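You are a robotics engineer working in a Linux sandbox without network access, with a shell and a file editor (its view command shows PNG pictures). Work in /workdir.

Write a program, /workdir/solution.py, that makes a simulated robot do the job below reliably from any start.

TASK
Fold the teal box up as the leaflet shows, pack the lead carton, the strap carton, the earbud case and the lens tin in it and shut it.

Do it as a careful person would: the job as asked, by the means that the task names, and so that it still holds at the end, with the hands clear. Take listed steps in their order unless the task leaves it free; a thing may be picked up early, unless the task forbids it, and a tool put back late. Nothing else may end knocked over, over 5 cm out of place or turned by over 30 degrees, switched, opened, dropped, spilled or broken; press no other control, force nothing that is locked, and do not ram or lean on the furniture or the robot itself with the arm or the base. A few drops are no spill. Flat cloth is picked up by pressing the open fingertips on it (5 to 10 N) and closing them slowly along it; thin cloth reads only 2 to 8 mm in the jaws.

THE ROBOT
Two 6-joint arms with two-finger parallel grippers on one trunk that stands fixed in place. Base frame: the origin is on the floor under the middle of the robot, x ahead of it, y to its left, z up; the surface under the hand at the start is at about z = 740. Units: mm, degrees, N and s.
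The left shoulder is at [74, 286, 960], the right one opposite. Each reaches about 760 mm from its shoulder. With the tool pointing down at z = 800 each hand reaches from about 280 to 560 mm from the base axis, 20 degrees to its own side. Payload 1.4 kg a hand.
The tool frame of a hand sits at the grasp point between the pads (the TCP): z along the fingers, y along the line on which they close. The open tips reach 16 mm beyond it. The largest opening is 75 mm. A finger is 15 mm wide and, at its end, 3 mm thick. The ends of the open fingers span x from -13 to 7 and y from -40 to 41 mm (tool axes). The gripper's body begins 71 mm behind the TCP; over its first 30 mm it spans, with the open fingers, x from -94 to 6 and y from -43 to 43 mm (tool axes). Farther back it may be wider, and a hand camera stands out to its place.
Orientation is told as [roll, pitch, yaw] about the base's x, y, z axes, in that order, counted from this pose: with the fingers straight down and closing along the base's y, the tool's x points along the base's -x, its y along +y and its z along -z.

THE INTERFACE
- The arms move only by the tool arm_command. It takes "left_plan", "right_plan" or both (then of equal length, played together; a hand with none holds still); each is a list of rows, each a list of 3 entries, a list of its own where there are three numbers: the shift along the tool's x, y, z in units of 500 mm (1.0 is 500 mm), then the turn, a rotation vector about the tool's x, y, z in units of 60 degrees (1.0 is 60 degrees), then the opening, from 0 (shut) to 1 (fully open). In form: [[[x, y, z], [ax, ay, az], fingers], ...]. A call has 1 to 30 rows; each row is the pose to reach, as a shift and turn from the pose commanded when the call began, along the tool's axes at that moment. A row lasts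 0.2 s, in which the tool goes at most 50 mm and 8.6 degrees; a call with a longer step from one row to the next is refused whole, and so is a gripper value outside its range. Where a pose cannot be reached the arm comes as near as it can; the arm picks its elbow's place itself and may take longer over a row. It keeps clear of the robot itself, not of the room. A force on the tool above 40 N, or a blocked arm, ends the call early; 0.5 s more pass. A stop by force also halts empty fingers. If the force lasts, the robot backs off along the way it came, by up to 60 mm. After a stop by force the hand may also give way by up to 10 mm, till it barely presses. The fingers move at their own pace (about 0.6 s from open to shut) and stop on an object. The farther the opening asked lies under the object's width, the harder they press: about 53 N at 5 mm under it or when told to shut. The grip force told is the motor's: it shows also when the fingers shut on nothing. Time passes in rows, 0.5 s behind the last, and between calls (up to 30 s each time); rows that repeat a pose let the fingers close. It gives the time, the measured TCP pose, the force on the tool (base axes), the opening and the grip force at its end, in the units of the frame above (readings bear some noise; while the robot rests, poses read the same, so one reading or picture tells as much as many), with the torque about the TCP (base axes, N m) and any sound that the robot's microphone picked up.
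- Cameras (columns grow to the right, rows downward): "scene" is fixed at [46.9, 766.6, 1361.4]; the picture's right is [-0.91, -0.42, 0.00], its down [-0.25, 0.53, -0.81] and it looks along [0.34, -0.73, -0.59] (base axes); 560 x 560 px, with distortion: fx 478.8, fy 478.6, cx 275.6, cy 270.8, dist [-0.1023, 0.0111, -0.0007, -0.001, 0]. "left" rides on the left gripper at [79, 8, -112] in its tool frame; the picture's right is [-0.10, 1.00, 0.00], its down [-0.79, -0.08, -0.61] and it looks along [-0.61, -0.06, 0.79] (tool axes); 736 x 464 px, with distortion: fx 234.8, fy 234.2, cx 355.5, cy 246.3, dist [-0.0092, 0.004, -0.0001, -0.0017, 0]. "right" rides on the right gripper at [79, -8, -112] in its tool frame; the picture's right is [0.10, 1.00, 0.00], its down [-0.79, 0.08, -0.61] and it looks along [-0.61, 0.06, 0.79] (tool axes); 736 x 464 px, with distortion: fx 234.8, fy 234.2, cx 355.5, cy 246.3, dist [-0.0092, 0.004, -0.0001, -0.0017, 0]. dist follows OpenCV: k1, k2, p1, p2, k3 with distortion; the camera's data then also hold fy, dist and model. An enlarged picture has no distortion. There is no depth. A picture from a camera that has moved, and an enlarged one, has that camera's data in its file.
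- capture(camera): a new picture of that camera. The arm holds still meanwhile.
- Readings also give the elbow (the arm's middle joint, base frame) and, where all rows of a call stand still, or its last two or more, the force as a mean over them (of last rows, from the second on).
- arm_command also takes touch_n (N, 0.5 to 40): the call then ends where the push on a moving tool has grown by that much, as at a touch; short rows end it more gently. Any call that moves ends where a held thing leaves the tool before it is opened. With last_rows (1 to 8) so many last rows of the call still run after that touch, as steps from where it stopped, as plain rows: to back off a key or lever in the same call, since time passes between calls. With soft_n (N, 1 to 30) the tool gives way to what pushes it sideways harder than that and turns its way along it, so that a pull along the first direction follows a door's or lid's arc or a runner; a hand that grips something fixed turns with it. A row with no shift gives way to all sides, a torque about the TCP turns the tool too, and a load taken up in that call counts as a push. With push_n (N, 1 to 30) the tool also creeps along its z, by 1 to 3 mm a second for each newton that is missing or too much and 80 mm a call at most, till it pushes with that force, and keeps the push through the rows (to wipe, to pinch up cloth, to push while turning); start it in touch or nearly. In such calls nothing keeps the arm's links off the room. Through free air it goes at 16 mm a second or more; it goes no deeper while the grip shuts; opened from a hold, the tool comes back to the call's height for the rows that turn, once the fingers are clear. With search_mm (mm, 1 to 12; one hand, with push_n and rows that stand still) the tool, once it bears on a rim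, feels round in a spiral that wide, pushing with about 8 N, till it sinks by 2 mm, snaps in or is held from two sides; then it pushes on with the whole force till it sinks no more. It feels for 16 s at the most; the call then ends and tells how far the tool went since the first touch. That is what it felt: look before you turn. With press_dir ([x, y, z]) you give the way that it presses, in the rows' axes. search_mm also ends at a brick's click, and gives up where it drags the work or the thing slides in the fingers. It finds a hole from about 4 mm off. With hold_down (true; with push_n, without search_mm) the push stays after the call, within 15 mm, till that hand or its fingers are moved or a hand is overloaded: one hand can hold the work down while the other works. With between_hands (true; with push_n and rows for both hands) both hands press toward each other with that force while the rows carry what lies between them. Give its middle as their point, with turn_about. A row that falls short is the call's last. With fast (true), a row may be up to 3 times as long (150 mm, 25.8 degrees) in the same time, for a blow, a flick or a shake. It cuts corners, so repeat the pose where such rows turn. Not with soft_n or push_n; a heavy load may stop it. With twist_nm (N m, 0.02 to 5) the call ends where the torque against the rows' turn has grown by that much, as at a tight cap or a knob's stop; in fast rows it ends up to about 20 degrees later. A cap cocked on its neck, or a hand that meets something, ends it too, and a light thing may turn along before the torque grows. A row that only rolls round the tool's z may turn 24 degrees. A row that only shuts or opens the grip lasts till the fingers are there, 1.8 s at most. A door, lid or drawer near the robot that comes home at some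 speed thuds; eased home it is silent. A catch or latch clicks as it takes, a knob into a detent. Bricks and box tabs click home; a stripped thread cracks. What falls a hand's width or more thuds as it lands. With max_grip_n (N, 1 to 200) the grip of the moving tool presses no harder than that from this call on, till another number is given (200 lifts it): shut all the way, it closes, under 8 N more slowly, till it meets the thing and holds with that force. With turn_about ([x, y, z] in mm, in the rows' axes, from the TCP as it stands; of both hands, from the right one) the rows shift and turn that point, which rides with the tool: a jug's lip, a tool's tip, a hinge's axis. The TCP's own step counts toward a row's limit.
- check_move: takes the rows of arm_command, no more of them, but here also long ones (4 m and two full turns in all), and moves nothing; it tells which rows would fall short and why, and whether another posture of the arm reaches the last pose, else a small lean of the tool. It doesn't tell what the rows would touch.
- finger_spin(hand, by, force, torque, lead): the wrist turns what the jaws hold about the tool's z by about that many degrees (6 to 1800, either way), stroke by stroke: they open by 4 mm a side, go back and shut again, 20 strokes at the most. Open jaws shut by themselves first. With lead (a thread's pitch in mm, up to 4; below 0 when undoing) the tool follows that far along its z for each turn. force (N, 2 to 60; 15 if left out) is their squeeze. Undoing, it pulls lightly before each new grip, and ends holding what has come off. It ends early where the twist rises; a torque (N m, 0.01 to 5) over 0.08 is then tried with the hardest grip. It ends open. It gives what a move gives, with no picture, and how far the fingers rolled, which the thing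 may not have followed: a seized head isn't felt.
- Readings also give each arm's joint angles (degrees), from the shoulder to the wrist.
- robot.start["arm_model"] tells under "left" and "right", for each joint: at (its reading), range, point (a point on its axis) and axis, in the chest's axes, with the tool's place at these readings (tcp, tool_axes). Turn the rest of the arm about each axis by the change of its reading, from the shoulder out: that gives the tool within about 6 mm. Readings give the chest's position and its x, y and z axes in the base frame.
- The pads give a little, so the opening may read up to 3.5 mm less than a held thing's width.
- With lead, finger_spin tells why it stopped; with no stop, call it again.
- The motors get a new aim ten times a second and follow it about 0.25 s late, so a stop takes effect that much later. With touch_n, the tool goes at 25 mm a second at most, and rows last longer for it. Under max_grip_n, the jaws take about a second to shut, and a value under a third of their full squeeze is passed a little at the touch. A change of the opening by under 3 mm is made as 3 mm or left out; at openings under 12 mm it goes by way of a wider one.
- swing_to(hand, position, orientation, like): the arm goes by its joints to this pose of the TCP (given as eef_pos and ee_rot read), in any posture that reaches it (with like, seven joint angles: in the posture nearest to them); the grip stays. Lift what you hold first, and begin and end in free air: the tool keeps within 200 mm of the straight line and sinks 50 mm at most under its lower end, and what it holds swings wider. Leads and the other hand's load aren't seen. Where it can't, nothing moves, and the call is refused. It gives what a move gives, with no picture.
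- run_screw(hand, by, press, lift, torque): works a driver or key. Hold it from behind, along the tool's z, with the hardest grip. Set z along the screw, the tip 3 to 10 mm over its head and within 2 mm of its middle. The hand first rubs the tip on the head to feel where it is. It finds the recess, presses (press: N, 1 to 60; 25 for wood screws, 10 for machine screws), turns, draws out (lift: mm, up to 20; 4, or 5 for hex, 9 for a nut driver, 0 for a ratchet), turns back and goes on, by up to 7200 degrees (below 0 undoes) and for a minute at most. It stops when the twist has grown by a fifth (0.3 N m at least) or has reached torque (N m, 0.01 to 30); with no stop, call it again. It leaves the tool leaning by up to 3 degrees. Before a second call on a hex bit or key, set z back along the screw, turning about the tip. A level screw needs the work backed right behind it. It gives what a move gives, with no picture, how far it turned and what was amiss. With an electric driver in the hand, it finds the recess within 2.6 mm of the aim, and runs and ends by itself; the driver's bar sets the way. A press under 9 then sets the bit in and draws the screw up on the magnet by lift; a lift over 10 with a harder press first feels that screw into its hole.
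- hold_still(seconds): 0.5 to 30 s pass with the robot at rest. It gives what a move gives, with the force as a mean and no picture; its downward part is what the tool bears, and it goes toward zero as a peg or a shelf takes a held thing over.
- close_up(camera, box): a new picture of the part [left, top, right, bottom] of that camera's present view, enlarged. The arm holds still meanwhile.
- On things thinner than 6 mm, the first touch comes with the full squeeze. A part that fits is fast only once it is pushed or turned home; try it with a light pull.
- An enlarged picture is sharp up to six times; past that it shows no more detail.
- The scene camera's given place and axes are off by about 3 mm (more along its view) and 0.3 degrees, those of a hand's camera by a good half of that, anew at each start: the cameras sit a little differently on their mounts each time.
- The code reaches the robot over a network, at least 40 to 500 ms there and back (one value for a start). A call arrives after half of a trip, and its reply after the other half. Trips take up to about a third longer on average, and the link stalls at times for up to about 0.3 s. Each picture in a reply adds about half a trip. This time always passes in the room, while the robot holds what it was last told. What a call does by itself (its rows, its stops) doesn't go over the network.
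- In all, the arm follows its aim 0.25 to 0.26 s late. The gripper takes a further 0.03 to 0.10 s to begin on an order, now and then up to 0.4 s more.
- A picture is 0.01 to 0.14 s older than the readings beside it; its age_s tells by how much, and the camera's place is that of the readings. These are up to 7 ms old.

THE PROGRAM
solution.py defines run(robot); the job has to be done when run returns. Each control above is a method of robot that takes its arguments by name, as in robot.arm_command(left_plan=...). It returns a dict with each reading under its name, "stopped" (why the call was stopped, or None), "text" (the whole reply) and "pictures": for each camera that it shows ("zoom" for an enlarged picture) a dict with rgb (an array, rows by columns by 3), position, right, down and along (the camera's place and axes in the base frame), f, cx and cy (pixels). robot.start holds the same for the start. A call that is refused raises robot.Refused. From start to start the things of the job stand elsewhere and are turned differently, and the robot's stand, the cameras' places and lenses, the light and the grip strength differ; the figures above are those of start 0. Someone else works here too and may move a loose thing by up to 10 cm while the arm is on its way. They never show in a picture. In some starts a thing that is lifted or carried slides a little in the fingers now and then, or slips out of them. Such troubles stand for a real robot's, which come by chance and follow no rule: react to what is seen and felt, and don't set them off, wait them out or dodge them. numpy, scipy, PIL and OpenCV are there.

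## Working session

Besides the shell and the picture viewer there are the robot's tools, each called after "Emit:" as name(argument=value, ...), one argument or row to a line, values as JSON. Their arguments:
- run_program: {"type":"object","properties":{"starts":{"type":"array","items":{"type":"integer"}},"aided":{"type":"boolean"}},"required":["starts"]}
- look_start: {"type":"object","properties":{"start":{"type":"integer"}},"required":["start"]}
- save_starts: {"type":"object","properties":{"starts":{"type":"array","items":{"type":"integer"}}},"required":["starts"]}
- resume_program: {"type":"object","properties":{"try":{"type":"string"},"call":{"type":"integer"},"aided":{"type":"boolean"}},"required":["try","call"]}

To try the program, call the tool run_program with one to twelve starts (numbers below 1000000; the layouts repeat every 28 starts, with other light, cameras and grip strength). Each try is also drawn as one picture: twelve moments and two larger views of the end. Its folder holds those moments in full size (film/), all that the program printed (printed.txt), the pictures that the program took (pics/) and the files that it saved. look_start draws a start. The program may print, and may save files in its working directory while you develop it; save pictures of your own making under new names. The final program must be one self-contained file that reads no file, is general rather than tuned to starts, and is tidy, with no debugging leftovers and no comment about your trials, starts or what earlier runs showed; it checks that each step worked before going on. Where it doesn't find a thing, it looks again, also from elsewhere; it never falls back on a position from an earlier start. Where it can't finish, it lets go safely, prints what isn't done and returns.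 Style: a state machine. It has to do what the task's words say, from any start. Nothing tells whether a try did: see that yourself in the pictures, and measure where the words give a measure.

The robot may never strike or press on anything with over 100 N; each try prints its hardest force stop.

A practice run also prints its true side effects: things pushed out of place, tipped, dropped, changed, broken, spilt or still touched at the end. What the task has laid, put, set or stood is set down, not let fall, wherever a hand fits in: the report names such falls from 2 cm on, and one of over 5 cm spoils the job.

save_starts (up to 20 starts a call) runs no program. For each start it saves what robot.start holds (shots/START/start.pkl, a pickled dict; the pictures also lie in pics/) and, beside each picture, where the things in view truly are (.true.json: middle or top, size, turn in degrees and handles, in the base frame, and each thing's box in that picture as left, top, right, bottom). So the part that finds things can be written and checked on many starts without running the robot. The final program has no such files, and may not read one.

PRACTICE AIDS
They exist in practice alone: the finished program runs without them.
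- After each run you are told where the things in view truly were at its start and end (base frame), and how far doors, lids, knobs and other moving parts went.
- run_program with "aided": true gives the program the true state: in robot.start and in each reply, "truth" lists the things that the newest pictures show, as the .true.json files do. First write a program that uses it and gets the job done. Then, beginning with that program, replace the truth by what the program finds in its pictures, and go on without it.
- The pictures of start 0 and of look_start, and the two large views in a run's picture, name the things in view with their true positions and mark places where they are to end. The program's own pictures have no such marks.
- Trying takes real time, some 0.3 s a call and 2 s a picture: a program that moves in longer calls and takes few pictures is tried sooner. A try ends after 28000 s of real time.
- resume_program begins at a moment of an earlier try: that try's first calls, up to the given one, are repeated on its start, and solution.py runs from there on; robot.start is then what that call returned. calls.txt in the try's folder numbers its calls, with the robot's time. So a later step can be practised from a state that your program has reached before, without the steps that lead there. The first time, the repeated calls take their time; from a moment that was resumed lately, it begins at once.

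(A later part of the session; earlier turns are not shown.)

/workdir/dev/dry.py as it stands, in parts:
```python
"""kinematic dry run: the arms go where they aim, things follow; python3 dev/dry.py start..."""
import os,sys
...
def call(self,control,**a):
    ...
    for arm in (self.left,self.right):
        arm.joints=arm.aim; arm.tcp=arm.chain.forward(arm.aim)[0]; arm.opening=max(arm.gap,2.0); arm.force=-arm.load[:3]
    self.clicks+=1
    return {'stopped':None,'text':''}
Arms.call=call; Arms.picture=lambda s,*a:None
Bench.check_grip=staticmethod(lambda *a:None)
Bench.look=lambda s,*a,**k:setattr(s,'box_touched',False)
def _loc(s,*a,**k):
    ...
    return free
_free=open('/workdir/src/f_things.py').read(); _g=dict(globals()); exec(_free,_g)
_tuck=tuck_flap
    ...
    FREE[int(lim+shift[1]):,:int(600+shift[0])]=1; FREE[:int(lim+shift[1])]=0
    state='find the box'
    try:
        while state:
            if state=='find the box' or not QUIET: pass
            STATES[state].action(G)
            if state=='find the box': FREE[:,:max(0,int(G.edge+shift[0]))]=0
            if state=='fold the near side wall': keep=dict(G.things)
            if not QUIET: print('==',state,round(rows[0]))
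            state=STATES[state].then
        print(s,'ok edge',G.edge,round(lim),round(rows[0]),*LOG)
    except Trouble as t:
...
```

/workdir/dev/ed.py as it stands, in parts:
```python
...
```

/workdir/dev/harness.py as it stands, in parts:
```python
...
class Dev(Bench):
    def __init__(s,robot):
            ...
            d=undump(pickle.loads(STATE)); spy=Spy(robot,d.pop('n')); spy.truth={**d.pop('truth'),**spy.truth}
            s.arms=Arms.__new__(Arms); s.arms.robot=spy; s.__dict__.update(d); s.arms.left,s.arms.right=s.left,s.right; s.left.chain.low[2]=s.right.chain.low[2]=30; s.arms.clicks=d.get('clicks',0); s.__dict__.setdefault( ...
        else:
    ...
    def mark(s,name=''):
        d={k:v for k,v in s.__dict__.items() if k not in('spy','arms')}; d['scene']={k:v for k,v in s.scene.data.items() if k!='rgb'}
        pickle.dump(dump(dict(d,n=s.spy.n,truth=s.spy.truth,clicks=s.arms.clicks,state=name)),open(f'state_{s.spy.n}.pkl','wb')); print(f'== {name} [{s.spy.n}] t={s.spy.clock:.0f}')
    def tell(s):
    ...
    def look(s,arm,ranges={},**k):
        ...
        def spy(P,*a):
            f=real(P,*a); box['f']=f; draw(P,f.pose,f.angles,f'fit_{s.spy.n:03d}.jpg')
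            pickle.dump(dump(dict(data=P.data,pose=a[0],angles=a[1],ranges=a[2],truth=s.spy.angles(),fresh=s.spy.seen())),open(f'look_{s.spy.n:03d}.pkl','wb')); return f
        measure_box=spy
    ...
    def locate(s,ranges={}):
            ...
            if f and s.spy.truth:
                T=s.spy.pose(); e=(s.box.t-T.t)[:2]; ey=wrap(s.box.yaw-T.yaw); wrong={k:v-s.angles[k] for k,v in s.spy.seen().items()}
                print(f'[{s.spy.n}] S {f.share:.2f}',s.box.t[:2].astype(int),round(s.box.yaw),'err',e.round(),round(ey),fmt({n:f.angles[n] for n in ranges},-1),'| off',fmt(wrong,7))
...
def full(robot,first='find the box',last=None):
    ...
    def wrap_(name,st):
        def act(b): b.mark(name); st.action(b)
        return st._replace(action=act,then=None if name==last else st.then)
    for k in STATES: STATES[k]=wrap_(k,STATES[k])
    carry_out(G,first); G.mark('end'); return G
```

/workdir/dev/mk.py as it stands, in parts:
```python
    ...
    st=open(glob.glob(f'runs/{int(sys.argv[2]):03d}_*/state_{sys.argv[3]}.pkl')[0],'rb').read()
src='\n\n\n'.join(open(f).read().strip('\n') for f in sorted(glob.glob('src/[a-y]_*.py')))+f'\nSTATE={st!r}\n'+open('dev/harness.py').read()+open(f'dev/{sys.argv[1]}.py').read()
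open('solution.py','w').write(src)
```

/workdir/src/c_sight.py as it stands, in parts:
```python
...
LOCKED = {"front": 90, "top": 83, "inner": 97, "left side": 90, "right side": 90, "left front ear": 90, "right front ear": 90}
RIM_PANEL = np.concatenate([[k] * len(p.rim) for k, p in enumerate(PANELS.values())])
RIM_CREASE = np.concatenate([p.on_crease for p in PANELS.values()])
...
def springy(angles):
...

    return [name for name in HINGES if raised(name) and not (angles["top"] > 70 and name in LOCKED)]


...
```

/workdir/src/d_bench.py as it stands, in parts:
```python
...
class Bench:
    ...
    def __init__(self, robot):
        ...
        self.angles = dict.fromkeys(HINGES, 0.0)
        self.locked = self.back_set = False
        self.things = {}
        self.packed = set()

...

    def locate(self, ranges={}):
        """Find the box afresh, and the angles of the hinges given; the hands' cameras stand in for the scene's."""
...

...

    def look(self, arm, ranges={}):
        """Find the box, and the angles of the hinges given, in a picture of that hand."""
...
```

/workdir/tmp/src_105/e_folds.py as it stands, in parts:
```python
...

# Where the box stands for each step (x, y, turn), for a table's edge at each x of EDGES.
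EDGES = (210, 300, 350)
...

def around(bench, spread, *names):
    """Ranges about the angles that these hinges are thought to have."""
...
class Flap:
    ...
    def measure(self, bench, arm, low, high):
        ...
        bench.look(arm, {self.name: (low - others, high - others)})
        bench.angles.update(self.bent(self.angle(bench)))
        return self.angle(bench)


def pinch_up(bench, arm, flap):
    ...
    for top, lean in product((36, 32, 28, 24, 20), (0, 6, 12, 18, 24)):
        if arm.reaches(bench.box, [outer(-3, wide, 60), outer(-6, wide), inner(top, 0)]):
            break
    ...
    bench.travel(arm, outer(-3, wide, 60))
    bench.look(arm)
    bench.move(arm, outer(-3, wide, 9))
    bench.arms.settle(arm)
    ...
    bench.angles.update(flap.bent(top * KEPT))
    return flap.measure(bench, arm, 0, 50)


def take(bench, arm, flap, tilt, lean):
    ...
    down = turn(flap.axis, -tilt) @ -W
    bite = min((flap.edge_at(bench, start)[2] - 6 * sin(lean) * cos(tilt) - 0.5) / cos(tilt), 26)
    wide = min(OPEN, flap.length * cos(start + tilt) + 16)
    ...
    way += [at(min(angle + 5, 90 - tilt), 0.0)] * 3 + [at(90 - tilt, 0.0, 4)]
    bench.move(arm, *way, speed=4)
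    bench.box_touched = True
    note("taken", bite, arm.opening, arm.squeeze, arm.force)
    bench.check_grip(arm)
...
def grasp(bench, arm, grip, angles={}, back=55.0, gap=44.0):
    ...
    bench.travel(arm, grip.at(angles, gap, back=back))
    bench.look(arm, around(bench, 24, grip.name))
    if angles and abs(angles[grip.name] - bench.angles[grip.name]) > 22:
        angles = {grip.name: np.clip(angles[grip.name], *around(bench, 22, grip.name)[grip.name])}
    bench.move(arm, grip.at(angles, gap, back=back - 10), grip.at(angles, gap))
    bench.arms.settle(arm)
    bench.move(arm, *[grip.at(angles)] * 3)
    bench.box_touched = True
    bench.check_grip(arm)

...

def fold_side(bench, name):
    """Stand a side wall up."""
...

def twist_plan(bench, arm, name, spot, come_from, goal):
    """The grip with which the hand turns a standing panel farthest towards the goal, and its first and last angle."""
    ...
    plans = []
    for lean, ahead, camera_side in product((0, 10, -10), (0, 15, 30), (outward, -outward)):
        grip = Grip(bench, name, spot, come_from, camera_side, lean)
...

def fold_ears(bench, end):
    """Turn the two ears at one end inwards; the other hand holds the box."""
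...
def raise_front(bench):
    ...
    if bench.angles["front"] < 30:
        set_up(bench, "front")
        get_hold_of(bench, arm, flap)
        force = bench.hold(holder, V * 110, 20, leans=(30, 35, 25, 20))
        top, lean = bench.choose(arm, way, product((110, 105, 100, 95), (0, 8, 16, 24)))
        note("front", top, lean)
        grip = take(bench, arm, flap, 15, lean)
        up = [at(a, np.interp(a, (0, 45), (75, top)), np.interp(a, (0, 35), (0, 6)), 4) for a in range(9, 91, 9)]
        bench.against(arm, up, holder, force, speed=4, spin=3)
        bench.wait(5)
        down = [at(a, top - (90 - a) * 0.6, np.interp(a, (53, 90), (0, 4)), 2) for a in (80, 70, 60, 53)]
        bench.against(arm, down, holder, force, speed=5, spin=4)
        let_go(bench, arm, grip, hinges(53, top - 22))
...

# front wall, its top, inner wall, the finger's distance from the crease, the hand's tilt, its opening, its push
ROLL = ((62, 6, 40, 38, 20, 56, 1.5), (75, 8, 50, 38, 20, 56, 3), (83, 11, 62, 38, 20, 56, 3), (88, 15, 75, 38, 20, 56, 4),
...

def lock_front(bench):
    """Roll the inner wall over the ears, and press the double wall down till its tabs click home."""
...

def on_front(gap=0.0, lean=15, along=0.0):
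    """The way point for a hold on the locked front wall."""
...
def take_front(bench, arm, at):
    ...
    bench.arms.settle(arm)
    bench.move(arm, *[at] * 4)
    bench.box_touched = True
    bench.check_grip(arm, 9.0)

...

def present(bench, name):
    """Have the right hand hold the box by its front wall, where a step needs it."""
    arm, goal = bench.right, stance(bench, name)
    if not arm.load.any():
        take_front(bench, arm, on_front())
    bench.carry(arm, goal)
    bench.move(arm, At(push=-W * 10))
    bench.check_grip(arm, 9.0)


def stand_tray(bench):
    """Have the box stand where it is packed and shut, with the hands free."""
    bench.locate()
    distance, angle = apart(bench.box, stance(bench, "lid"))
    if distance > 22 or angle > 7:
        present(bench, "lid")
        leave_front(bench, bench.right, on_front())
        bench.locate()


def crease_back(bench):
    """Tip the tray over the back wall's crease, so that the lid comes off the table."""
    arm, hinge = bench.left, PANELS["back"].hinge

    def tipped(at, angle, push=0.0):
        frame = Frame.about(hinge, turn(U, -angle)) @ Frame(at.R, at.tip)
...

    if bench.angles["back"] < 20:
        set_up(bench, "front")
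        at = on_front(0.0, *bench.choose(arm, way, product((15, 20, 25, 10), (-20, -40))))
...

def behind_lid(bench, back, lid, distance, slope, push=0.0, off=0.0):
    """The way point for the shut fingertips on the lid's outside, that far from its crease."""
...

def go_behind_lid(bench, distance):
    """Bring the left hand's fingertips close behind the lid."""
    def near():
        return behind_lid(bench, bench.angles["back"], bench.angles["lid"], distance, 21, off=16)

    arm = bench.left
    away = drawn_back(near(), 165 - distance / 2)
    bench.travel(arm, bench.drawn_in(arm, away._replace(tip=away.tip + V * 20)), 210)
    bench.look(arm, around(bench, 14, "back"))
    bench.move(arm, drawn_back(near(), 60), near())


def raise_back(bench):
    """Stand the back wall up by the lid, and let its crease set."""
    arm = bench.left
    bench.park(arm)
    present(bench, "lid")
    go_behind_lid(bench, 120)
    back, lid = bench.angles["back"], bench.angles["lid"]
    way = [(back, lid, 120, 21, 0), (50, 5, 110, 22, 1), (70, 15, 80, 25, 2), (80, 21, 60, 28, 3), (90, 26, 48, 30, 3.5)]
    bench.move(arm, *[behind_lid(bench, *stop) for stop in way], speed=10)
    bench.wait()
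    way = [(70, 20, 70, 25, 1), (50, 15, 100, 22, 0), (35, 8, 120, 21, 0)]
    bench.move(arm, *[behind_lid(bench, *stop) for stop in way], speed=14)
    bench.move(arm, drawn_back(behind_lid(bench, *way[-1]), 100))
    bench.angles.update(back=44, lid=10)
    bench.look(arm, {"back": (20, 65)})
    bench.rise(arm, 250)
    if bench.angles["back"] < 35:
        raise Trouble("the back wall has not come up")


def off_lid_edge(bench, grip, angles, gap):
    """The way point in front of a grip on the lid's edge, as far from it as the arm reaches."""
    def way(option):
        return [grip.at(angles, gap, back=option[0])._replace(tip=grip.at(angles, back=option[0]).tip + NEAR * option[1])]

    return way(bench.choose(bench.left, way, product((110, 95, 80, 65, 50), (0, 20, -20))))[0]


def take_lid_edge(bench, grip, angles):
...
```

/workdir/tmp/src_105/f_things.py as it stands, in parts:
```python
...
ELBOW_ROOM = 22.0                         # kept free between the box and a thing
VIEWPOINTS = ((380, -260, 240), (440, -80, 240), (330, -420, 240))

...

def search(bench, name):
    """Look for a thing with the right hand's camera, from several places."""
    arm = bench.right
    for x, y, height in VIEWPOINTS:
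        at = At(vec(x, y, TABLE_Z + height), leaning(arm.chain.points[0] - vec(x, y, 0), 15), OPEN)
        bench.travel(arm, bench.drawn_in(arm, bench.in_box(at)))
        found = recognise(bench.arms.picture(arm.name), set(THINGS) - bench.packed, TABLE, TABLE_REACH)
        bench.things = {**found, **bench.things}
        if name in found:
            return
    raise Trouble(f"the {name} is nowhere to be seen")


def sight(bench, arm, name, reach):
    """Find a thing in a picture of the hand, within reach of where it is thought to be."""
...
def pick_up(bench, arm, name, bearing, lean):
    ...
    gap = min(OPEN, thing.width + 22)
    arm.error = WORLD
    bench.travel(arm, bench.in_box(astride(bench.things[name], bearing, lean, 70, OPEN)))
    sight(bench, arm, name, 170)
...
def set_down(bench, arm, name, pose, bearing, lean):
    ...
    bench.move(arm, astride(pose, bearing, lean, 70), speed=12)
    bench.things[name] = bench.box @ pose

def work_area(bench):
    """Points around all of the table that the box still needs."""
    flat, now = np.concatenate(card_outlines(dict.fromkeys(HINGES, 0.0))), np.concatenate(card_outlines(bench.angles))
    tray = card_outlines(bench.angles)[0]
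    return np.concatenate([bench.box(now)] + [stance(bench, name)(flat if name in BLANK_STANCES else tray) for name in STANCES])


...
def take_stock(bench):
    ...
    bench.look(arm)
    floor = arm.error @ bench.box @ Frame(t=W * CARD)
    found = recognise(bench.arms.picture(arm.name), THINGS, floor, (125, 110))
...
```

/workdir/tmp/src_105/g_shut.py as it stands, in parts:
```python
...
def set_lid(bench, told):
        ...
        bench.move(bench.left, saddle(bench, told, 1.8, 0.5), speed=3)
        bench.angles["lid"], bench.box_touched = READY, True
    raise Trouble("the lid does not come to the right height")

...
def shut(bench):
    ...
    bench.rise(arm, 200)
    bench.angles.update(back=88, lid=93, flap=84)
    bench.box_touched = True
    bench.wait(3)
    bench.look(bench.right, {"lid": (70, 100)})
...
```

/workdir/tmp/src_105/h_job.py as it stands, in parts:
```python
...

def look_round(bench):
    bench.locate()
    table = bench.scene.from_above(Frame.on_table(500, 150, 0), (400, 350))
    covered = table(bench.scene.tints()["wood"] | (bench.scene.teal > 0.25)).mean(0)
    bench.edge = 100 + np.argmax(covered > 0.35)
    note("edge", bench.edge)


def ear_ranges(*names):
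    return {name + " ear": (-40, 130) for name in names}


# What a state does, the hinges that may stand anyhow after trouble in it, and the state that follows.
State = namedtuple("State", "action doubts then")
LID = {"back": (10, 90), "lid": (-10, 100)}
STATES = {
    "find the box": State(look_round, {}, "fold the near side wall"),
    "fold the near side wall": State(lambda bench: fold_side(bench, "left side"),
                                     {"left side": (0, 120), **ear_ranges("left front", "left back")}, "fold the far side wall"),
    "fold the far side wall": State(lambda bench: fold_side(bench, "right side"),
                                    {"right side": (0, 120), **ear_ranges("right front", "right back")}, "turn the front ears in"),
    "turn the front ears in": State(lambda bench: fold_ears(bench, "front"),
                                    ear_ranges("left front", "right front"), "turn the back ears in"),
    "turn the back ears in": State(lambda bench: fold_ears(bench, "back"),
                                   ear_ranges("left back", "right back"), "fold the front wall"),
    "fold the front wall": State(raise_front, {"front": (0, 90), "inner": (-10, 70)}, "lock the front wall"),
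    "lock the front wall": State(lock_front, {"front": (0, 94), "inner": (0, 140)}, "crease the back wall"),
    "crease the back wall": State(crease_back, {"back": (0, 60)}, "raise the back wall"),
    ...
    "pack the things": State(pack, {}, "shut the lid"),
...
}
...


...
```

```bash
cd /workdir && python3 - <<'E'
exec(open('/workdir/dev/ed.py').read())
sub('src/c_sight.py',
('''not (angles["top"] > 70 and name in LOCKED)]''','''not (angles["front"] > UPRIGHT and name in LOCKED)]'''),
('''RIM_PANEL = ''','''UPRIGHT = 82.0          # a front wall that stands so steeply by itself is held by its tabs
RIM_PANEL = '''))
cut('src/d_bench.py','    def locate(','    def look(','''    def view_from(self, arm, x, y):
        """A picture of that hand, from high over a place on the table."""
        at = At(vec(x, y, TABLE_Z + 245), leaning(arm.chain.points[0] - vec(x, y, 0), 15), OPEN)
        self.travel(arm, self.drawn_in(arm, self.in_box(at)))
        return self.arms.picture(arm.name)

    def locate(self, ranges={}):
        """Find the box afresh, and the angles of the hinges given; the hands' cameras stand in for the scene's."""
        self.park(self.left, self.right)
        self.scene = self.arms.picture("scene")
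        yaws = range(0, 360, 45) if self.edge is None else self.box.yaw + vec(0, -35, 35)
        for arm, place in ((None, None), (self.left, (340, 160)), (self.right, (340, -90))):
            picture = self.view_from(arm, *place) if arm else self.scene
            self.park(self.left, self.right)
            pose, merit = find_box(picture, self.angles, ranges, yaws)
            if merit > 0.4:
                fit = measure_box(picture if arm else self.overview(pose(V * 50), (170, 240, 60)), pose, self.angles, ranges)
                if fit.share > 0.5:
                    self.box = fit.pose.laid_flat()
                    self.angles = {**fit.angles, **(LOCKED if fit.angles["front"] > UPRIGHT else {})}
                    return fit.pose
        raise Trouble("the box is not to be seen")

''')
sub('src/d_bench.py',("        self.locked = self.back_set = False\n","        self.back_set = False\n"))

cut('src/e_folds.py','# Where the box stands','def around(','''STANDS = 76.0           # angle from which a side wall or an ear counts as folded

# Where the box stands for each step (x, y, turn), for a table's edge at each x of EDGES.
EDGES = (210, 300, 350)
STANCES = {
    "left side": ((390, 160, 30), (469, 160, 30), (507, 160, 40)),
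    "right side": ((380, 160, 30), (385, 160, 30), (444, 160, 40)),
    "back ears": ((375, 130, -5), (378, 130, -5), (408, 135, -3)),
    "front ears": ((376, 25, -15), (380, 25, -15), (400, 10, -16)),
    "front": ((380, 22, -7), (380, 22, -7), (402, 22, -7)),
    "lid": ((420, -40, 0),) * 3,
    "left wing": ((495, -45, 25),) * 3,
    "right wing": ((440, -30, 32),) * 3,
}
BLANK_STANCES = list(STANCES)[:5]       # in these the front wall still lies on the table
BLANK = np.concatenate(card_outlines(dict.fromkeys(HINGES, 0.0)))


def stance(bench, name):
    return Frame.on_table(*(np.interp(bench.edge, EDGES, values) for values in zip(*STANCES[name])))


def short_of_leaflet(bench, pose):
    """The pose, drawn towards the robot till the flat blank keeps off the back of the table."""
    limit = max(595, bench.edge + 355, bench.box(BLANK)[:, 0].max())
    return Frame(t=-U * max(pose(BLANK)[:, 0].max() - limit, 0)) @ pose


def set_up(bench, name):
    """Make room, and bring the box to where a step needs it, by a side wall that stands."""
    goal = stance(bench, name)

    def way(option):
        grip = side_grip(*option)
        return [grip.at(back=55), grip.at(), *bench.on_the_way(grip.at(), goal)[::-1], bench.on_the_way(grip.at(back=55), goal)[-1]]

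    def side_grip(wall, lean, side):
        return Grip(bench, wall, PANELS[wall].hinge + PANELS[wall].outward * 36, PANELS[wall].outward, V * side, lean)

    clear_way(bench)
    for _ in range(3):
        distance, angle = apart(bench.box, goal)
        if distance < 13 and angle < 4:
            return
        walls = [wall for wall in ("left side", "right side") if bench.angles[wall] > STANDS - 6]
        grip = side_grip(*bench.choose(bench.left, way, product(walls, (10, 20, 0, 30), (1, -1))))
        grasp(bench, bench.left, grip)
        bench.carry(bench.left, goal)
        let_go(bench, bench.left, grip, {})
        bench.locate()
    raise Trouble("the box does not come to its place")


''')
sub('src/e_folds.py',
("""        if arm.reaches(bench.box, [outer(-3, wide, 60), outer(-6, wide), inner(top, 0)]):""",
 """        if arm.reaches(bench.box, [outer(-3, wide, 60), outer(-6, wide, force=9), inner(-2, 23), inner(top, 23)]):"""),
("""    bench.move(arm, *way, speed=4)
    bench.box_touched = True
""","""    bench.move(arm, *way, speed=4)
"""),
("""    bench.look(arm, around(bench, 24, grip.name))
    if angles and abs(angles[grip.name] - bench.angles[grip.name]) > 22:
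        angles = {grip.name: np.clip(angles[grip.name], *around(bench, 22, grip.name)[grip.name])}
""","""    bench.look(arm)
"""),
("""    bench.move(arm, *[grip.at(angles)] * 3)
    bench.box_touched = True
""","""    bench.move(arm, *[grip.at(angles)] * 3)
"""),
("    return flap.measure(bench, arm, 0, 50)\n","    flap.measure(bench, arm, 0, 50)\n"),
("""        bench.angles.update(self.bent(self.angle(bench)))
        return self.angle(bench)
""","""        bench.angles.update(self.bent(self.angle(bench)))
"""),
("bite = min((flap.edge_at(bench, start)[2] - 6 * sin(lean) * cos(tilt)","bite = min((flap.edge_at(bench, start)[2] - 6 * sin(abs(lean)) * cos(tilt)"),
)
cut('src/e_folds.py','def fold_side(','def twist_plan(','''def side_flap(name, camera_side):
    wall = PANELS[name]
    return Flap({name: 1.0}, wall.hinge + wall.outward * wall.length + camera_side * 25, camera_side)


def take_options(bench, flap, tilt, lean):
    """Way points that stand for those of taking a flap."""
    R = turn(flap.axis, -tilt) @ leaning(flap.camera_side, lean)
    return [At(flap.edge - flap.out * 25, R, push=-W * 13), At(flap.edge - flap.out * 25 + W * 70, R)]


def turning(bench):
    """The poses through which the blank goes, anticlockwise, till its lid points to the left."""
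    yaws = np.arange(bench.box.yaw % 360 + 25, 350, 25) if abs(bench.box.yaw) > 60 else ()
    return [short_of_leaflet(bench, Frame.on_table(max(400, bench.edge + 150), 170, yaw)) for yaw in yaws]


def turn_round(bench):
    """Turn a blank whose lid points to the right, by the side wall that faces the robot."""
    arm, flap, poses = bench.left, side_flap("right side", -V), turning(bench)

    def way(option):
        held = Grip(bench, flap.name, flap.edge - flap.out * 10, flap.out, -V, option[1]).at({flap.name: 98})
        return take_options(bench, flap, *option) + [bench.on_the_way(held, pose)[-1] for pose in poses]

    clear_way(bench)
    get_hold_of(bench, arm, flap)
    grip = take(bench, arm, flap, *bench.choose(arm, way, product((15, 8, 0), (0, -8, -16, 8))))
    bench.angles[flap.name] = 98
    bench.move(arm, grip.at(push=ZERO))
    for pose in poses:
        bench.carry(arm, pose)
    let_go(bench, arm, grip, {flap.name: 80})


def fold_side(bench, name):
    """Stand a side wall up."""
    arm, flap, goal = bench.left, side_flap(name, V), stance(bench, name)

    def way(option):
        hand_top, tilt, lean = option
        grip = Grip(bench, name, flap.edge - flap.out * 10, flap.out, V, lean)
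        return [bench.on_the_way(grip.at({name: hand_top}), goal)[-1], *take_options(bench, flap, tilt, lean)]

    if name == "right side":
        set_up(bench, name)
    else:
        clear_way(bench)
        edge = np.clip(bench.box(flap.edge), (max(300, bench.edge + 30), 60, 0), (370, 240, TABLE_Z))
        bench.slide(short_of_leaflet(bench, Frame(bench.box.R, edge - bench.box.R @ flap.edge)).t)
    get_hold_of(bench, arm, flap)
    hand_top, tilt, lean = bench.choose(arm, way, product((135, 130, 125, 120), (15, 8, 0), (0, 8, 16, 24)))
    note("side", hand_top, tilt, lean)
    grip = take(bench, arm, flap, tilt, lean)
    if max(vec(*apart(bench.box, goal)) / (15, 5)) > 1:
        bench.carry(arm, goal)
    lay_over(bench, arm, grip, flap, hand_top, 155)
    let_go(bench, arm, grip, {name: 90, **{name.replace("side", end + " ear"): -20 for end in ("front", "back")}})


''')
sub('src/e_folds.py',("product((0, 10, -10), (0, 15, 30), (outward, -outward))","product((0, 10, -10, 20), (0, 15, 28), (outward, -outward))"))
cut('src/e_folds.py','def fold_ears(','# front wall, its top','''def fold_ear(bench, name):
    """Turn an ear inwards; the other hand holds the box."""
    ear, end = PANELS[name], name.split()[1]
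    side = PANELS[ear.parent]
    arm, holder, spot = (bench.right, bench.left, V * 200) if end == "front" else (bench.left, bench.right, vec(15, -160, 0))
    set_up(bench, end + " ears")
    bench.hold(holder, spot, 12)
    for _ in range(2):
        if bench.angles[name] < STANDS + 4:
            grip, first, last = twist_plan(bench, arm, name, side.hinge + side.outward * 26 + ear.outward * 110, side.outward, 150)
            grasp(bench, arm, grip, {name: first}, back=50)
            twist(bench, arm, grip, first, last)


ROLL_OVER = Flap({"top": 0.2, "inner": 0.8}, vec(0, -187.5), NEAR)


def hold_by_back(bench):
    return bench.hold(bench.left, V * 110, 20, leans=(30, 35, 25, 20))


def raise_front(bench):
    """Fold the front wall up by the edge of its roll-over."""
    arm, holder, flap = bench.right, bench.left, ROLL_OVER

    def hinges(front, slope):
        return {"front": front, **flap.bent(slope - front)}

    def way(option):
        top, lean = option
        return take_options(bench, flap, 15, lean) + [
            Grip(bench, "inner", flap.edge - flap.out * 12, flap.out, NEAR, lean).at(hinges(90, top))]

    def at(front, slope, push, down):
        point = grip.at(hinges(front, slope), push=V * push - W * down)
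        return point._replace(lever=bench.panel("front", front=front)(PANELS["top"].hinge) - point.tip)

    set_up(bench, "front")
    get_hold_of(bench, arm, flap)
    force = hold_by_back(bench)
    top, lean = bench.choose(arm, way, product((110, 105, 100, 95), (0, 8, 16, 24)))
    note("front", top, lean)
    grip = take(bench, arm, flap, 15, lean)
    up = [at(a, np.interp(a, (0, 45), (75, top)), np.interp(a, (0, 35), (0, 6)), 4) for a in range(9, 91, 9)]
    bench.against(arm, up, holder, force, speed=4, spin=3)
    bench.wait(5)
    down = [at(a, top - (90 - a) * 0.6, np.interp(a, (53, 90), (0, 4)), 2) for a in (80, 70, 60, 53)]
    bench.against(arm, down, holder, force, speed=5, spin=4)
    let_go(bench, arm, grip, hinges(53, top - 22))
    bench.angles.update(front=43, top=8, inner=33)


''')
cut('src/e_folds.py','def lock_front(','def on_front(','''def roll_over(bench, arm, along):
    """Push the inner wall over the ears and down, with the front wall between the open fingers."""
    def rolling(front, top, inner, radius, tilt, gap, push, off=0.0):
        frame = bench.panel("inner", front=front, top=top, inner=inner)
        return finger(frame(along + V * (-136.3 - radius) - W * (off + 1.5)), turn(U, tilt) @ leaning(NEAR, -10),
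                      V, gap, frame.R[:, 2] * push)

    now = [bench.angles["front"], *ROLL_OVER.bent(ROLL_OVER.angle(bench)).values()]
    bench.travel(arm, rolling(*now, 60, 20, 56, 0, 15))
    bench.look(arm)
    bench.move(arm, rolling(*now, 38, 20, 56, 0, 12))
    bench.arms.settle(arm)
    bench.move(arm, rolling(*now, 38, 20, 56, 0), *[rolling(*np.maximum(now, stop[:3]), *stop[3:]) for stop in ROLL],
               speed=5, spin=3)


def lock_front(bench):
    """Roll the inner wall in, and press the double wall down till its tabs click home."""
    arm, along, R = bench.right, NEAR * 65, leaning(NEAR, -25)

    def astride_wall(v, height, gap, push, lever=ZERO):
        return At(along + vec(0, v, height), R, gap, -W * push, lever)

    set_up(bench, "front")
    hold_by_back(bench)
    if bench.angles["front"] < UPRIGHT:
        bench.arms.clicks = 0
        roll_over(bench, arm, along)
        bench.angles.update(front=55, top=20, inner=80)
        bench.move(arm, astride_wall(-66, 26, 30.0, 5), speed=4)
    else:
        bench.travel(arm, astride_wall(-73.4, 90, 36.0, 0))
        bench.look(arm)
        bench.move(arm, astride_wall(-73.4, 26, 36.0, 0), speed=10)
    bench.move(arm, *[astride_wall(-73.4, 26, 0.0, 0)] * 5, speed=4)
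    note("pinched", arm.opening)
    bench.wait(3)
    bench.move(arm, *[At(gap=13.0)] * 3)
    for push in (14, 20, 24, 27, 30, 30, 30):
        if bench.arms.clicks < 2:
            bench.move(arm, *[astride_wall(-73.4, 15, 13.0, push, R @ vec(-85, 0, -87))] * 4, speed=3)
            bench.move(arm, *[At(gap=0.0)] * 5, *[At(gap=13.0)] * 5)
            note("press", push, arm.tip_in(bench.box).t, arm.force, arm.opening, bench.arms.clicks)
    bench.move(arm, astride_wall(-73.4, 22, 13.0, 0), At(gap=26.0), At(), astride_wall(-73.4, 90, 26.0, 0))
    if bench.arms.clicks:
        bench.angles.update(LOCKED)


''')
sub('src/e_folds.py',("""    bench.move(arm, *[at] * 4)
    bench.box_touched = True
""","""    bench.move(arm, *[at] * 4)
"""))
cut('src/e_folds.py','def present(','def crease_back(','''def present(bench, name):
    """Have the right hand hold the box by its front wall, where a step needs it."""
    arm = bench.right
    clear_way(bench)
    take_front(bench, arm, on_front())
    bench.carry(arm, stance(bench, name))
    bench.move(arm, At(push=-W * 10))
    bench.check_grip(arm, 9.0)


def hands_off(bench):
    bench.park(bench.left)
    leave_front(bench, bench.right, on_front())


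def stand_tray(bench):
    """Have the box stand where it is packed and shut, with the hands free."""
    distance, angle = apart(bench.box, stance(bench, "lid"))
    if distance > 22 or angle > 7:
        present(bench, "lid")
        hands_off(bench)
        bench.locate()


''')
cut('src/e_folds.py','    if bench.angles["back"] < 20:\n        set_up','def behind_lid(','''    set_up(bench, "front")
    at = on_front(0.0, *bench.choose(arm, way, product((15, 20, 25, 10), (-20, -40))))
    take_front(bench, arm, at)
    bench.move(arm, *[tipped(at, a, 1 + a * 0.11) for a in range(8, 81, 8)], speed=12, spin=4)
    bench.wait()
    bench.move(arm, *[tipped(at, a, max(0, (a - 45) / 4)) for a in range(70, -1, -10)], speed=14, spin=5)
    leave_front(bench, arm, at)
    bench.angles["back"] = 33


''')
cut('src/e_folds.py','def go_behind_lid(',None,'''def go_behind_lid(bench, distance):
    """Bring the left hand's fingertips close behind the lid."""
    arm, near = bench.left, behind_lid(bench, bench.angles["back"], bench.angles["lid"], distance, 21, off=16)
    away = drawn_back(near, 165 - distance / 2)
    bench.travel(arm, bench.drawn_in(arm, away._replace(tip=away.tip + V * 20)), 210)
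    bench.move(arm, drawn_back(near, 60), near)


def raise_back(bench):
    """Stand the back wall up by the lid, and let its crease set."""
    arm = bench.left
    present(bench, "lid")
    go_behind_lid(bench, 120)
    back, lid = bench.angles["back"], bench.angles["lid"]
    way = [(back, lid, 120, 21, 0), (50, 5, 110, 22, 1), (70, 15, 80, 25, 2), (80, 21, 60, 28, 3), (90, 26, 48, 30, 3.5)]
    bench.move(arm, *[behind_lid(bench, *stop) for stop in way], speed=10)
    bench.wait()
    way = [(70, 20, 70, 25, 1), (50, 15, 100, 22, 0), (35, 8, 120, 21, 0)]
    bench.move(arm, *[behind_lid(bench, *stop) for stop in way], speed=14)
    bench.move(arm, drawn_back(behind_lid(bench, *way[-1]), 100))
    bench.angles.update(back=44, lid=10)
    bench.back_set = True
    bench.rise(arm, 250)
    hands_off(bench)


def off_lid_edge(bench, grip, angles, gap):
    """The way point in front of a grip on the lid's edge, as far from it as the arm reaches."""
    def way(option):
        return [grip.at(angles, gap, back=option[0])._replace(tip=grip.at(angles, back=option[0]).tip + NEAR * option[1])]

    return way(bench.choose(bench.left, way, product((110, 95, 80, 65, 50), (0, 20, -20))))[0]


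def take_lid_edge(bench, grip, angles):
    """Close the left hand on a panel that hangs on the lid."""
    arm = bench.left
    bench.arms.swing(bench.box, {arm: off_lid_edge(bench, grip, angles, 44.0)})
    bench.move(arm, grip.at(angles, 44.0, back=45), grip.at(angles, 44.0))
    bench.arms.settle(arm)
    bench.move(arm, *[grip.at(angles)] * 4)
    bench.check_grip(arm)


def fold_wing(bench, name):
    """Turn one of the lid's wings in, so far that it will slip inside the side wall."""
    arm = bench.left
    present(bench, name)
    for _ in range(2):
        if bench.angles[name] < 82:
            grip, first, last = twist_plan(bench, arm, name, PANELS[name].outward * 120 + V * 238, V, 152)
            take_lid_edge(bench, grip, {name: first})
            twist(bench, arm, grip, first, last)
            bench.move(arm, off_lid_edge(bench, grip, {}, 30.0))
    hands_off(bench)


def fold_flap(bench):
    """Crease the lid's flap so far only that it will still press on the inner wall."""
    arm, grip, names = bench.left, Grip(bench, "flap", vec(0, 300), V, NEAR, 20), ("back", "lid", "flap")
    present(bench, "lid")
    take_lid_edge(bench, grip, {})
    first, last, rest = vec(*[bench.angles[name] for name in names]), vec(22, 3, 104), vec(34, 9, 57)
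    bench.move(arm, *[grip.at(dict(zip(names, stop))) for stop in np.linspace(first, last, 7)[1:]], speed=15)
    bench.wait(5)
    bench.move(arm, *[grip.at(dict(zip(names, stop))) for stop in np.linspace(last, rest, 4)[1:]])
    let_go(bench, arm, grip, dict(zip(names, rest)), back=40, gap=36.0)
    bench.move(arm, At(bench.tip(arm) + vec(-30, 70, 30), turn(U, -45) @ grip.at().R))
    hands_off(bench)
''')

# ---- things
cut('src/f_things.py','def search(','def sight(','''def search(bench, name):
    """Look for a thing with the right hand's camera, from several places."""
    for place in VIEWPOINTS:
        found = recognise(bench.view_from(bench.right, *place), set(THINGS) - bench.packed, TABLE, TABLE_REACH)
        bench.things = {**found, **bench.things}
        if name in found:
            return
    raise Trouble(f"the {name} is nowhere to be seen")


''')
sub('src/f_things.py',
("VIEWPOINTS = ((380, -260, 240), (440, -80, 240), (330, -420, 240))","VIEWPOINTS = ((380, -260), (440, -80), (330, -420))"),
("    arm.error = WORLD\n",""),
("arm.error @ bench.box @","bench.box @"),
('''    flat, now = np.concatenate(card_outlines(dict.fromkeys(HINGES, 0.0))), np.concatenate(card_outlines(bench.angles))
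    tray = card_outlines(bench.angles)[0]
    return np.concatenate([bench.box(now)] + [stance(bench, name)(flat if name in BLANK_STANCES else tray) for name in STANCES])
''','''    now = card_outlines(bench.angles)
    flat = turning(bench) + [stance(bench, name) for name in BLANK_STANCES if not bench.back_set]
    return np.concatenate([bench.box(np.concatenate(now))] + [pose(BLANK) for pose in flat]
                          + [stance(bench, name)(now[0]) for name in STANCES if name not in BLANK_STANCES])
'''),
)
sub('src/g_shut.py',
("    bench.box_touched = True\n",""),
('''        bench.angles["lid"], bench.box_touched = READY, True
''','''        bench.angles["lid"] = READY
'''))
cut('src/g_shut.py','    bench.angles.update(back=88, lid=93, flap=84)',None,'''    bench.angles.update(back=88, lid=93, flap=84)
    bench.wait(3)
''')
cut('src/h_job.py','def look_round(',None,'''def look_round(bench):
    """Find the box and the table's near edge."""
    bench.calibrate()
    bench.locate()
    table = bench.scene.from_above(Frame.on_table(500, 150, 0), (400, 350))
    covered = table(bench.scene.tints()["wood"] | (bench.scene.teal > 0.25)).mean(0)
    bench.edge = 100 + np.argmax(covered > 0.35)
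    note("edge", bench.edge)


# What a state does, how its work is told to be done, the hinges to measure after it, and the states that it builds on.
State = namedtuple("State", "action done ranges needs", defaults=({}, ()))
LID = {"back": (10, 92), "lid": (-10, 100)}


def beyond(name, angle):
    return lambda bench: bench.angles[name] > angle


def side_state(name):
    ears = {name.replace("side", end + " ear"): (-45, 15) for end in ("front", "back")}
    return State(lambda bench: fold_side(bench, name), beyond(name, STANDS), {name: (0, 120), **ears})


def ear_state(name, side):
    return State(lambda bench: fold_ear(bench, name), beyond(name, STANDS - 6), {name: (-45, 120)}, [side])


def wing_state(name):
    return State(lambda bench: fold_wing(bench, name), beyond(name, 74), {"back": (20, 60), name: (-10, 110)}, ["raise the back wall"])


STATES = {
    "find the box": State(look_round, lambda bench: bench.edge is not None),
    "turn the box round": State(turn_round, lambda bench: not turning(bench), {"right side": (0, 100)}),
    "fold the near side wall": side_state("left side"),
    "fold the far side wall": side_state("right side"),
    "turn the near back ear in": ear_state("left back ear", "fold the near side wall"),
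    "turn the far back ear in": ear_state("right back ear", "fold the far side wall"),
    "turn the near front ear in": ear_state("left front ear", "fold the near side wall"),
    "turn the far front ear in": ear_state("right front ear", "fold the far side wall"),
    "fold the front wall": State(raise_front, beyond("front", 30), {"front": (0, 70), "inner": (-10, 70)}),
    "lock the front wall": State(lock_front, lambda bench: bench.angles["front"] > UPRIGHT and bench.arms.clicks >= 2,
                                 {"front": (0, 94), "inner": (0, 140)}, ["fold the front wall"]),
    "crease the back wall": State(crease_back, beyond("back", 20), {"back": (0, 60)}, ["lock the front wall"]),
    "raise the back wall": State(raise_back, lambda bench: bench.back_set and bench.angles["back"] > 25,
                                 {"back": (0, 70), "lid": (-10, 30)}, ["crease the back wall"]),
    "fold the near wing": wing_state("left wing"),
    "fold the far wing": wing_state("right wing"),
    "fold the flap": State(fold_flap, beyond("flap", 42), {"back": (15, 60), "flap": (-10, 90)}, ["raise the back wall"]),
    "pack the things": State(pack, lambda bench: len(bench.packed) == len(THINGS)),
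    "shut the lid": State(shut, lambda bench: bench.angles["back"] + bench.angles["lid"] > 174, {**LID, "flap": (10, 90)},
                          ["fold the flap"]),
}
TRIES = 7


def following(bench, name):
    """After a state: the next one that is not done; else an earlier one that has come undone, or the same again."""
    names = list(STATES)
    candidates = names[names.index(name):] if STATES[name].done(bench) else [*STATES[name].needs, name]
    return next((other for other in candidates if not STATES[other].done(bench)), None)


def carry_out(bench, name):
    """Go from state to state. Each ends with the hands clear and with a look at what it has done."""
    tries = Counter()
    while name and tries[name] < TRIES:
        tries[name] += 1
        try:
            try:
                STATES[name].action(bench)
                bench.park(bench.left, bench.right)
            except Trouble as trouble:
                print(f"Trouble in '{name}': {trouble}.")
                bench.let_all_go()
            bench.locate(STATES[name].ranges)
            name = following(bench, name)
        except Trouble as trouble:
            print(f"Trouble after '{name}': {trouble}.")
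            bench.let_all_go()
    if name:
        names = list(STATES)
        print("Not done: " + ", ".join(names[names.index(name):]) + ".")
    else:
        print("The box is folded, packed and shut.")


def run(robot):
    carry_out(Bench(robot), "find the box")
''')
# harness
sub('dev/harness.py',
("pickle.dump(dump(dict(data=P.data,pose=a[0],angles=a[1],ranges=a[2],","pickle.dump(dump(dict(data=P.data,camera=P.camera,pose=a[0],angles=a[1],ranges=a[2],"),
("s.arms.clicks=d.get('clicks',0);","s.arms.clicks=d.get('clicks',0); s.arms.scene_correction=d['scene_correction'];"),
("s.scene=Picture(dict(s.scene,rgb=np.zeros((560,560,3),np.uint8)))","s.scene=Picture(dict(s.scene,rgb=np.zeros((560,560,3),np.uint8))); s.scene.camera=s.arms.scene_correction@s.scene.camera"),
("clicks=s.arms.clicks,","clicks=s.arms.clicks,scene_correction=s.arms.scene_correction,"),
("T=s.spy.pose(); e=(s.box.t-T.t)[:2]","T=s.spy.pose(); e=(s.arms.scene_correction.inverse()(s.box.t)-T.t)[:2]"),
("        return st._replace(action=act,then=None if name==last else st.then)\n","        return st._replace(action=act)\n"),
("    for k in STATES: STATES[k]=wrap_(k,STATES[k])\n","    for k in STATES: STATES[k]=wrap_(k,STATES[k])\n    while last and list(STATES)[-1]!=last: STATES.popitem()\n"),
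)
sub('dev/dry.py',
("arm.tcp=arm.chain.forward(arm.aim)[0];","arm.reading=arm.chain.forward(arm.aim)[0];"),
("Bench.look=lambda s,*a,**k:setattr(s,'box_touched',False)","Bench.look=lambda s,*a,**k:None\nBench.calibrate=lambda s:None"),
("""            if state=='find the box' or not QUIET: pass
            STATES[state].action(G)
""","""            STATES[state].action(G); G.locate(); tries[state]+=1
            if tries[state]>3: raise Trouble('again and again')
            if state=='turn the box round': G.angles['right side']=55
"""),
("    state='find the box'\n","    state='find the box'; tries=Counter()\n"),
("            state=STATES[state].then\n","            state=following(G,state)\n"),
("    self.clicks+=1\n","    self.clicks+=.2\n"),
)
E
grep -n "box_touched\|\.error\|\.tcp\b" src/*.py; sh dev/dryall.sh
```

```text
src/b_arms.py:32:        self.tcp = chest @ Frame(axes, model["tcp"])
src/b_arms.py:42:        return Frame(R, t) @ self.tcp, np.array(points), np.array(axes)
0 ok edge 250 -450 1187 stra10 lead10 .
1 ok edge 244 -465 1160 stra10 lens10 .
2 ok edge 265 -441 1220 earb10 lens20 RAKE-lead50[-168.  -65.] lead10 .
3 ok edge 247 -450 1228 lead10 stra10 earb10 lead8 stra8 earb8 RAKE-lens42[-160. -217.] lens14
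4 ok edge 291 -450 1258 earb10 lead10 stra20 RAKE-lens50[-140.  -54.] lens10 .
5 ok edge 246 -365 1222 stra10 earb20 lens28 .
6 ok edge 353 -450 1160 stra10 lead14 stra8 earb8 lens28 lens14
7 edge 248 FAIL turn the box round the left hand cannot reach [499. 112. 829.] ['turn_round', 'let_go', 'move', 'move'] stra10 lens10 earb10
8 ok edge 300 -450 1251 earb10 stra10 RAKE-lead60[-127.  -47.] lead10 .
9 ok edge 297 -450 1186 stra10 lead14 stra8 RAKE-earb50[-180.    2.] earb8 lens14
10 ok edge 302 -415 1189 lead10 RAKE-earb60[-134.  -17.] earb10 .
11 ok edge 294 -391 1246 stra10 earb20 lens20 RAKE-lead50[-173.  -48.] .
12 ok edge 256 -450 1202 lens10 stra10 earb10 .
13 ok edge 247 -365 1252 earb10 lead10 stra10 lens28 .
14 edge 351 FAIL pack the things the right hand cannot reach the place ['pack', 'pack_one', 'put_aside', 'rake', 'rake'] lead10 lens0 lead8 RAKE-stra50[-150.    3.] stra8
15 edge 307 FAIL fold the near side wall there is no room for the lens tin ['<lambda>', 'fold_side', 'clear_way'] lead10 stra10
16 ok edge 243 -450 1284 lens10 lead10 earb10 RAKE-stra42[-123. -170.] stra10 .
17 ok edge 296 -450 1223 lead10 stra10 earb28 lead8 stra8 earb8 RAKE-lens50[-161.  -36.] lens14
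18 edge 154 FAIL turn the box round the left hand cannot reach [504. 124. 829.] ['turn_round', 'let_go', 'move', 'move']
19 ok edge 281 -365 1272 lead10 lens20 RAKE-earb50[-135.  -65.] earb10 lead8 RAKE-stra60[-146.  -36.] stra8 earb8 lens14
20 ok edge 204 -365 1215 lens10 stra10 lead10 earb-20 .
21 ok edge 196 -441 1177 stra10 lens10 earb10 .
22 ok edge 247 -341 1228 lead10 lens10 stra28 lead8 stra8 earb28 earb8 lens14
23 ok edge 278 -500 1159 lead14 stra8 RAKE-earb42[-188.  -93.] earb8 lens14
24 ok edge 156 -291 1255 lens10 lead10 stra10 RAKE-earb60[-94. -47.] earb10 .
25 ok edge 346 -450 1183 lead14 RAKE-stra34[-220.  -45.] stra8 earb8 RAKE-lens50[-179.   16.] lens14
26 ok edge 191 -491 1120 stra10 .
27 ok edge 248 -441 1167 stra10 lens0 .
```

```bash
cd /workdir && python3 - <<'E'
exec(open('/workdir/dev/ed.py').read())
sub('src/e_folds.py',
("np.arange(bench.box.yaw % 360 + 25, 350, 25) if abs(bench.box.yaw) > 60 else ()","np.linspace(bench.box.yaw % 360, 348, 9)[1:] if abs(bench.box.yaw) > 60 else ()"),
("    let_go(bench, arm, grip, {flap.name: 80})\n","    let_go(bench, arm, grip, {}, gap=44.0)\n    bench.angles[flap.name] *= KEPT\n"))
open('dev/part.py','w').write("def run(robot): full(robot,last='turn the far back ear in')\n")
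E
python3 dev/dry.py -q 7 18; cat dev/full.py; python3 dev/mk.py part
```

```text
7 ok edge 248 -441 1263 stra10 lens10 earb10 lead8 stra8 earb8 lens14
18 ok edge 154 -441 1130 lead8 stra8 earb14 lens14
def run(robot): full(robot)
```

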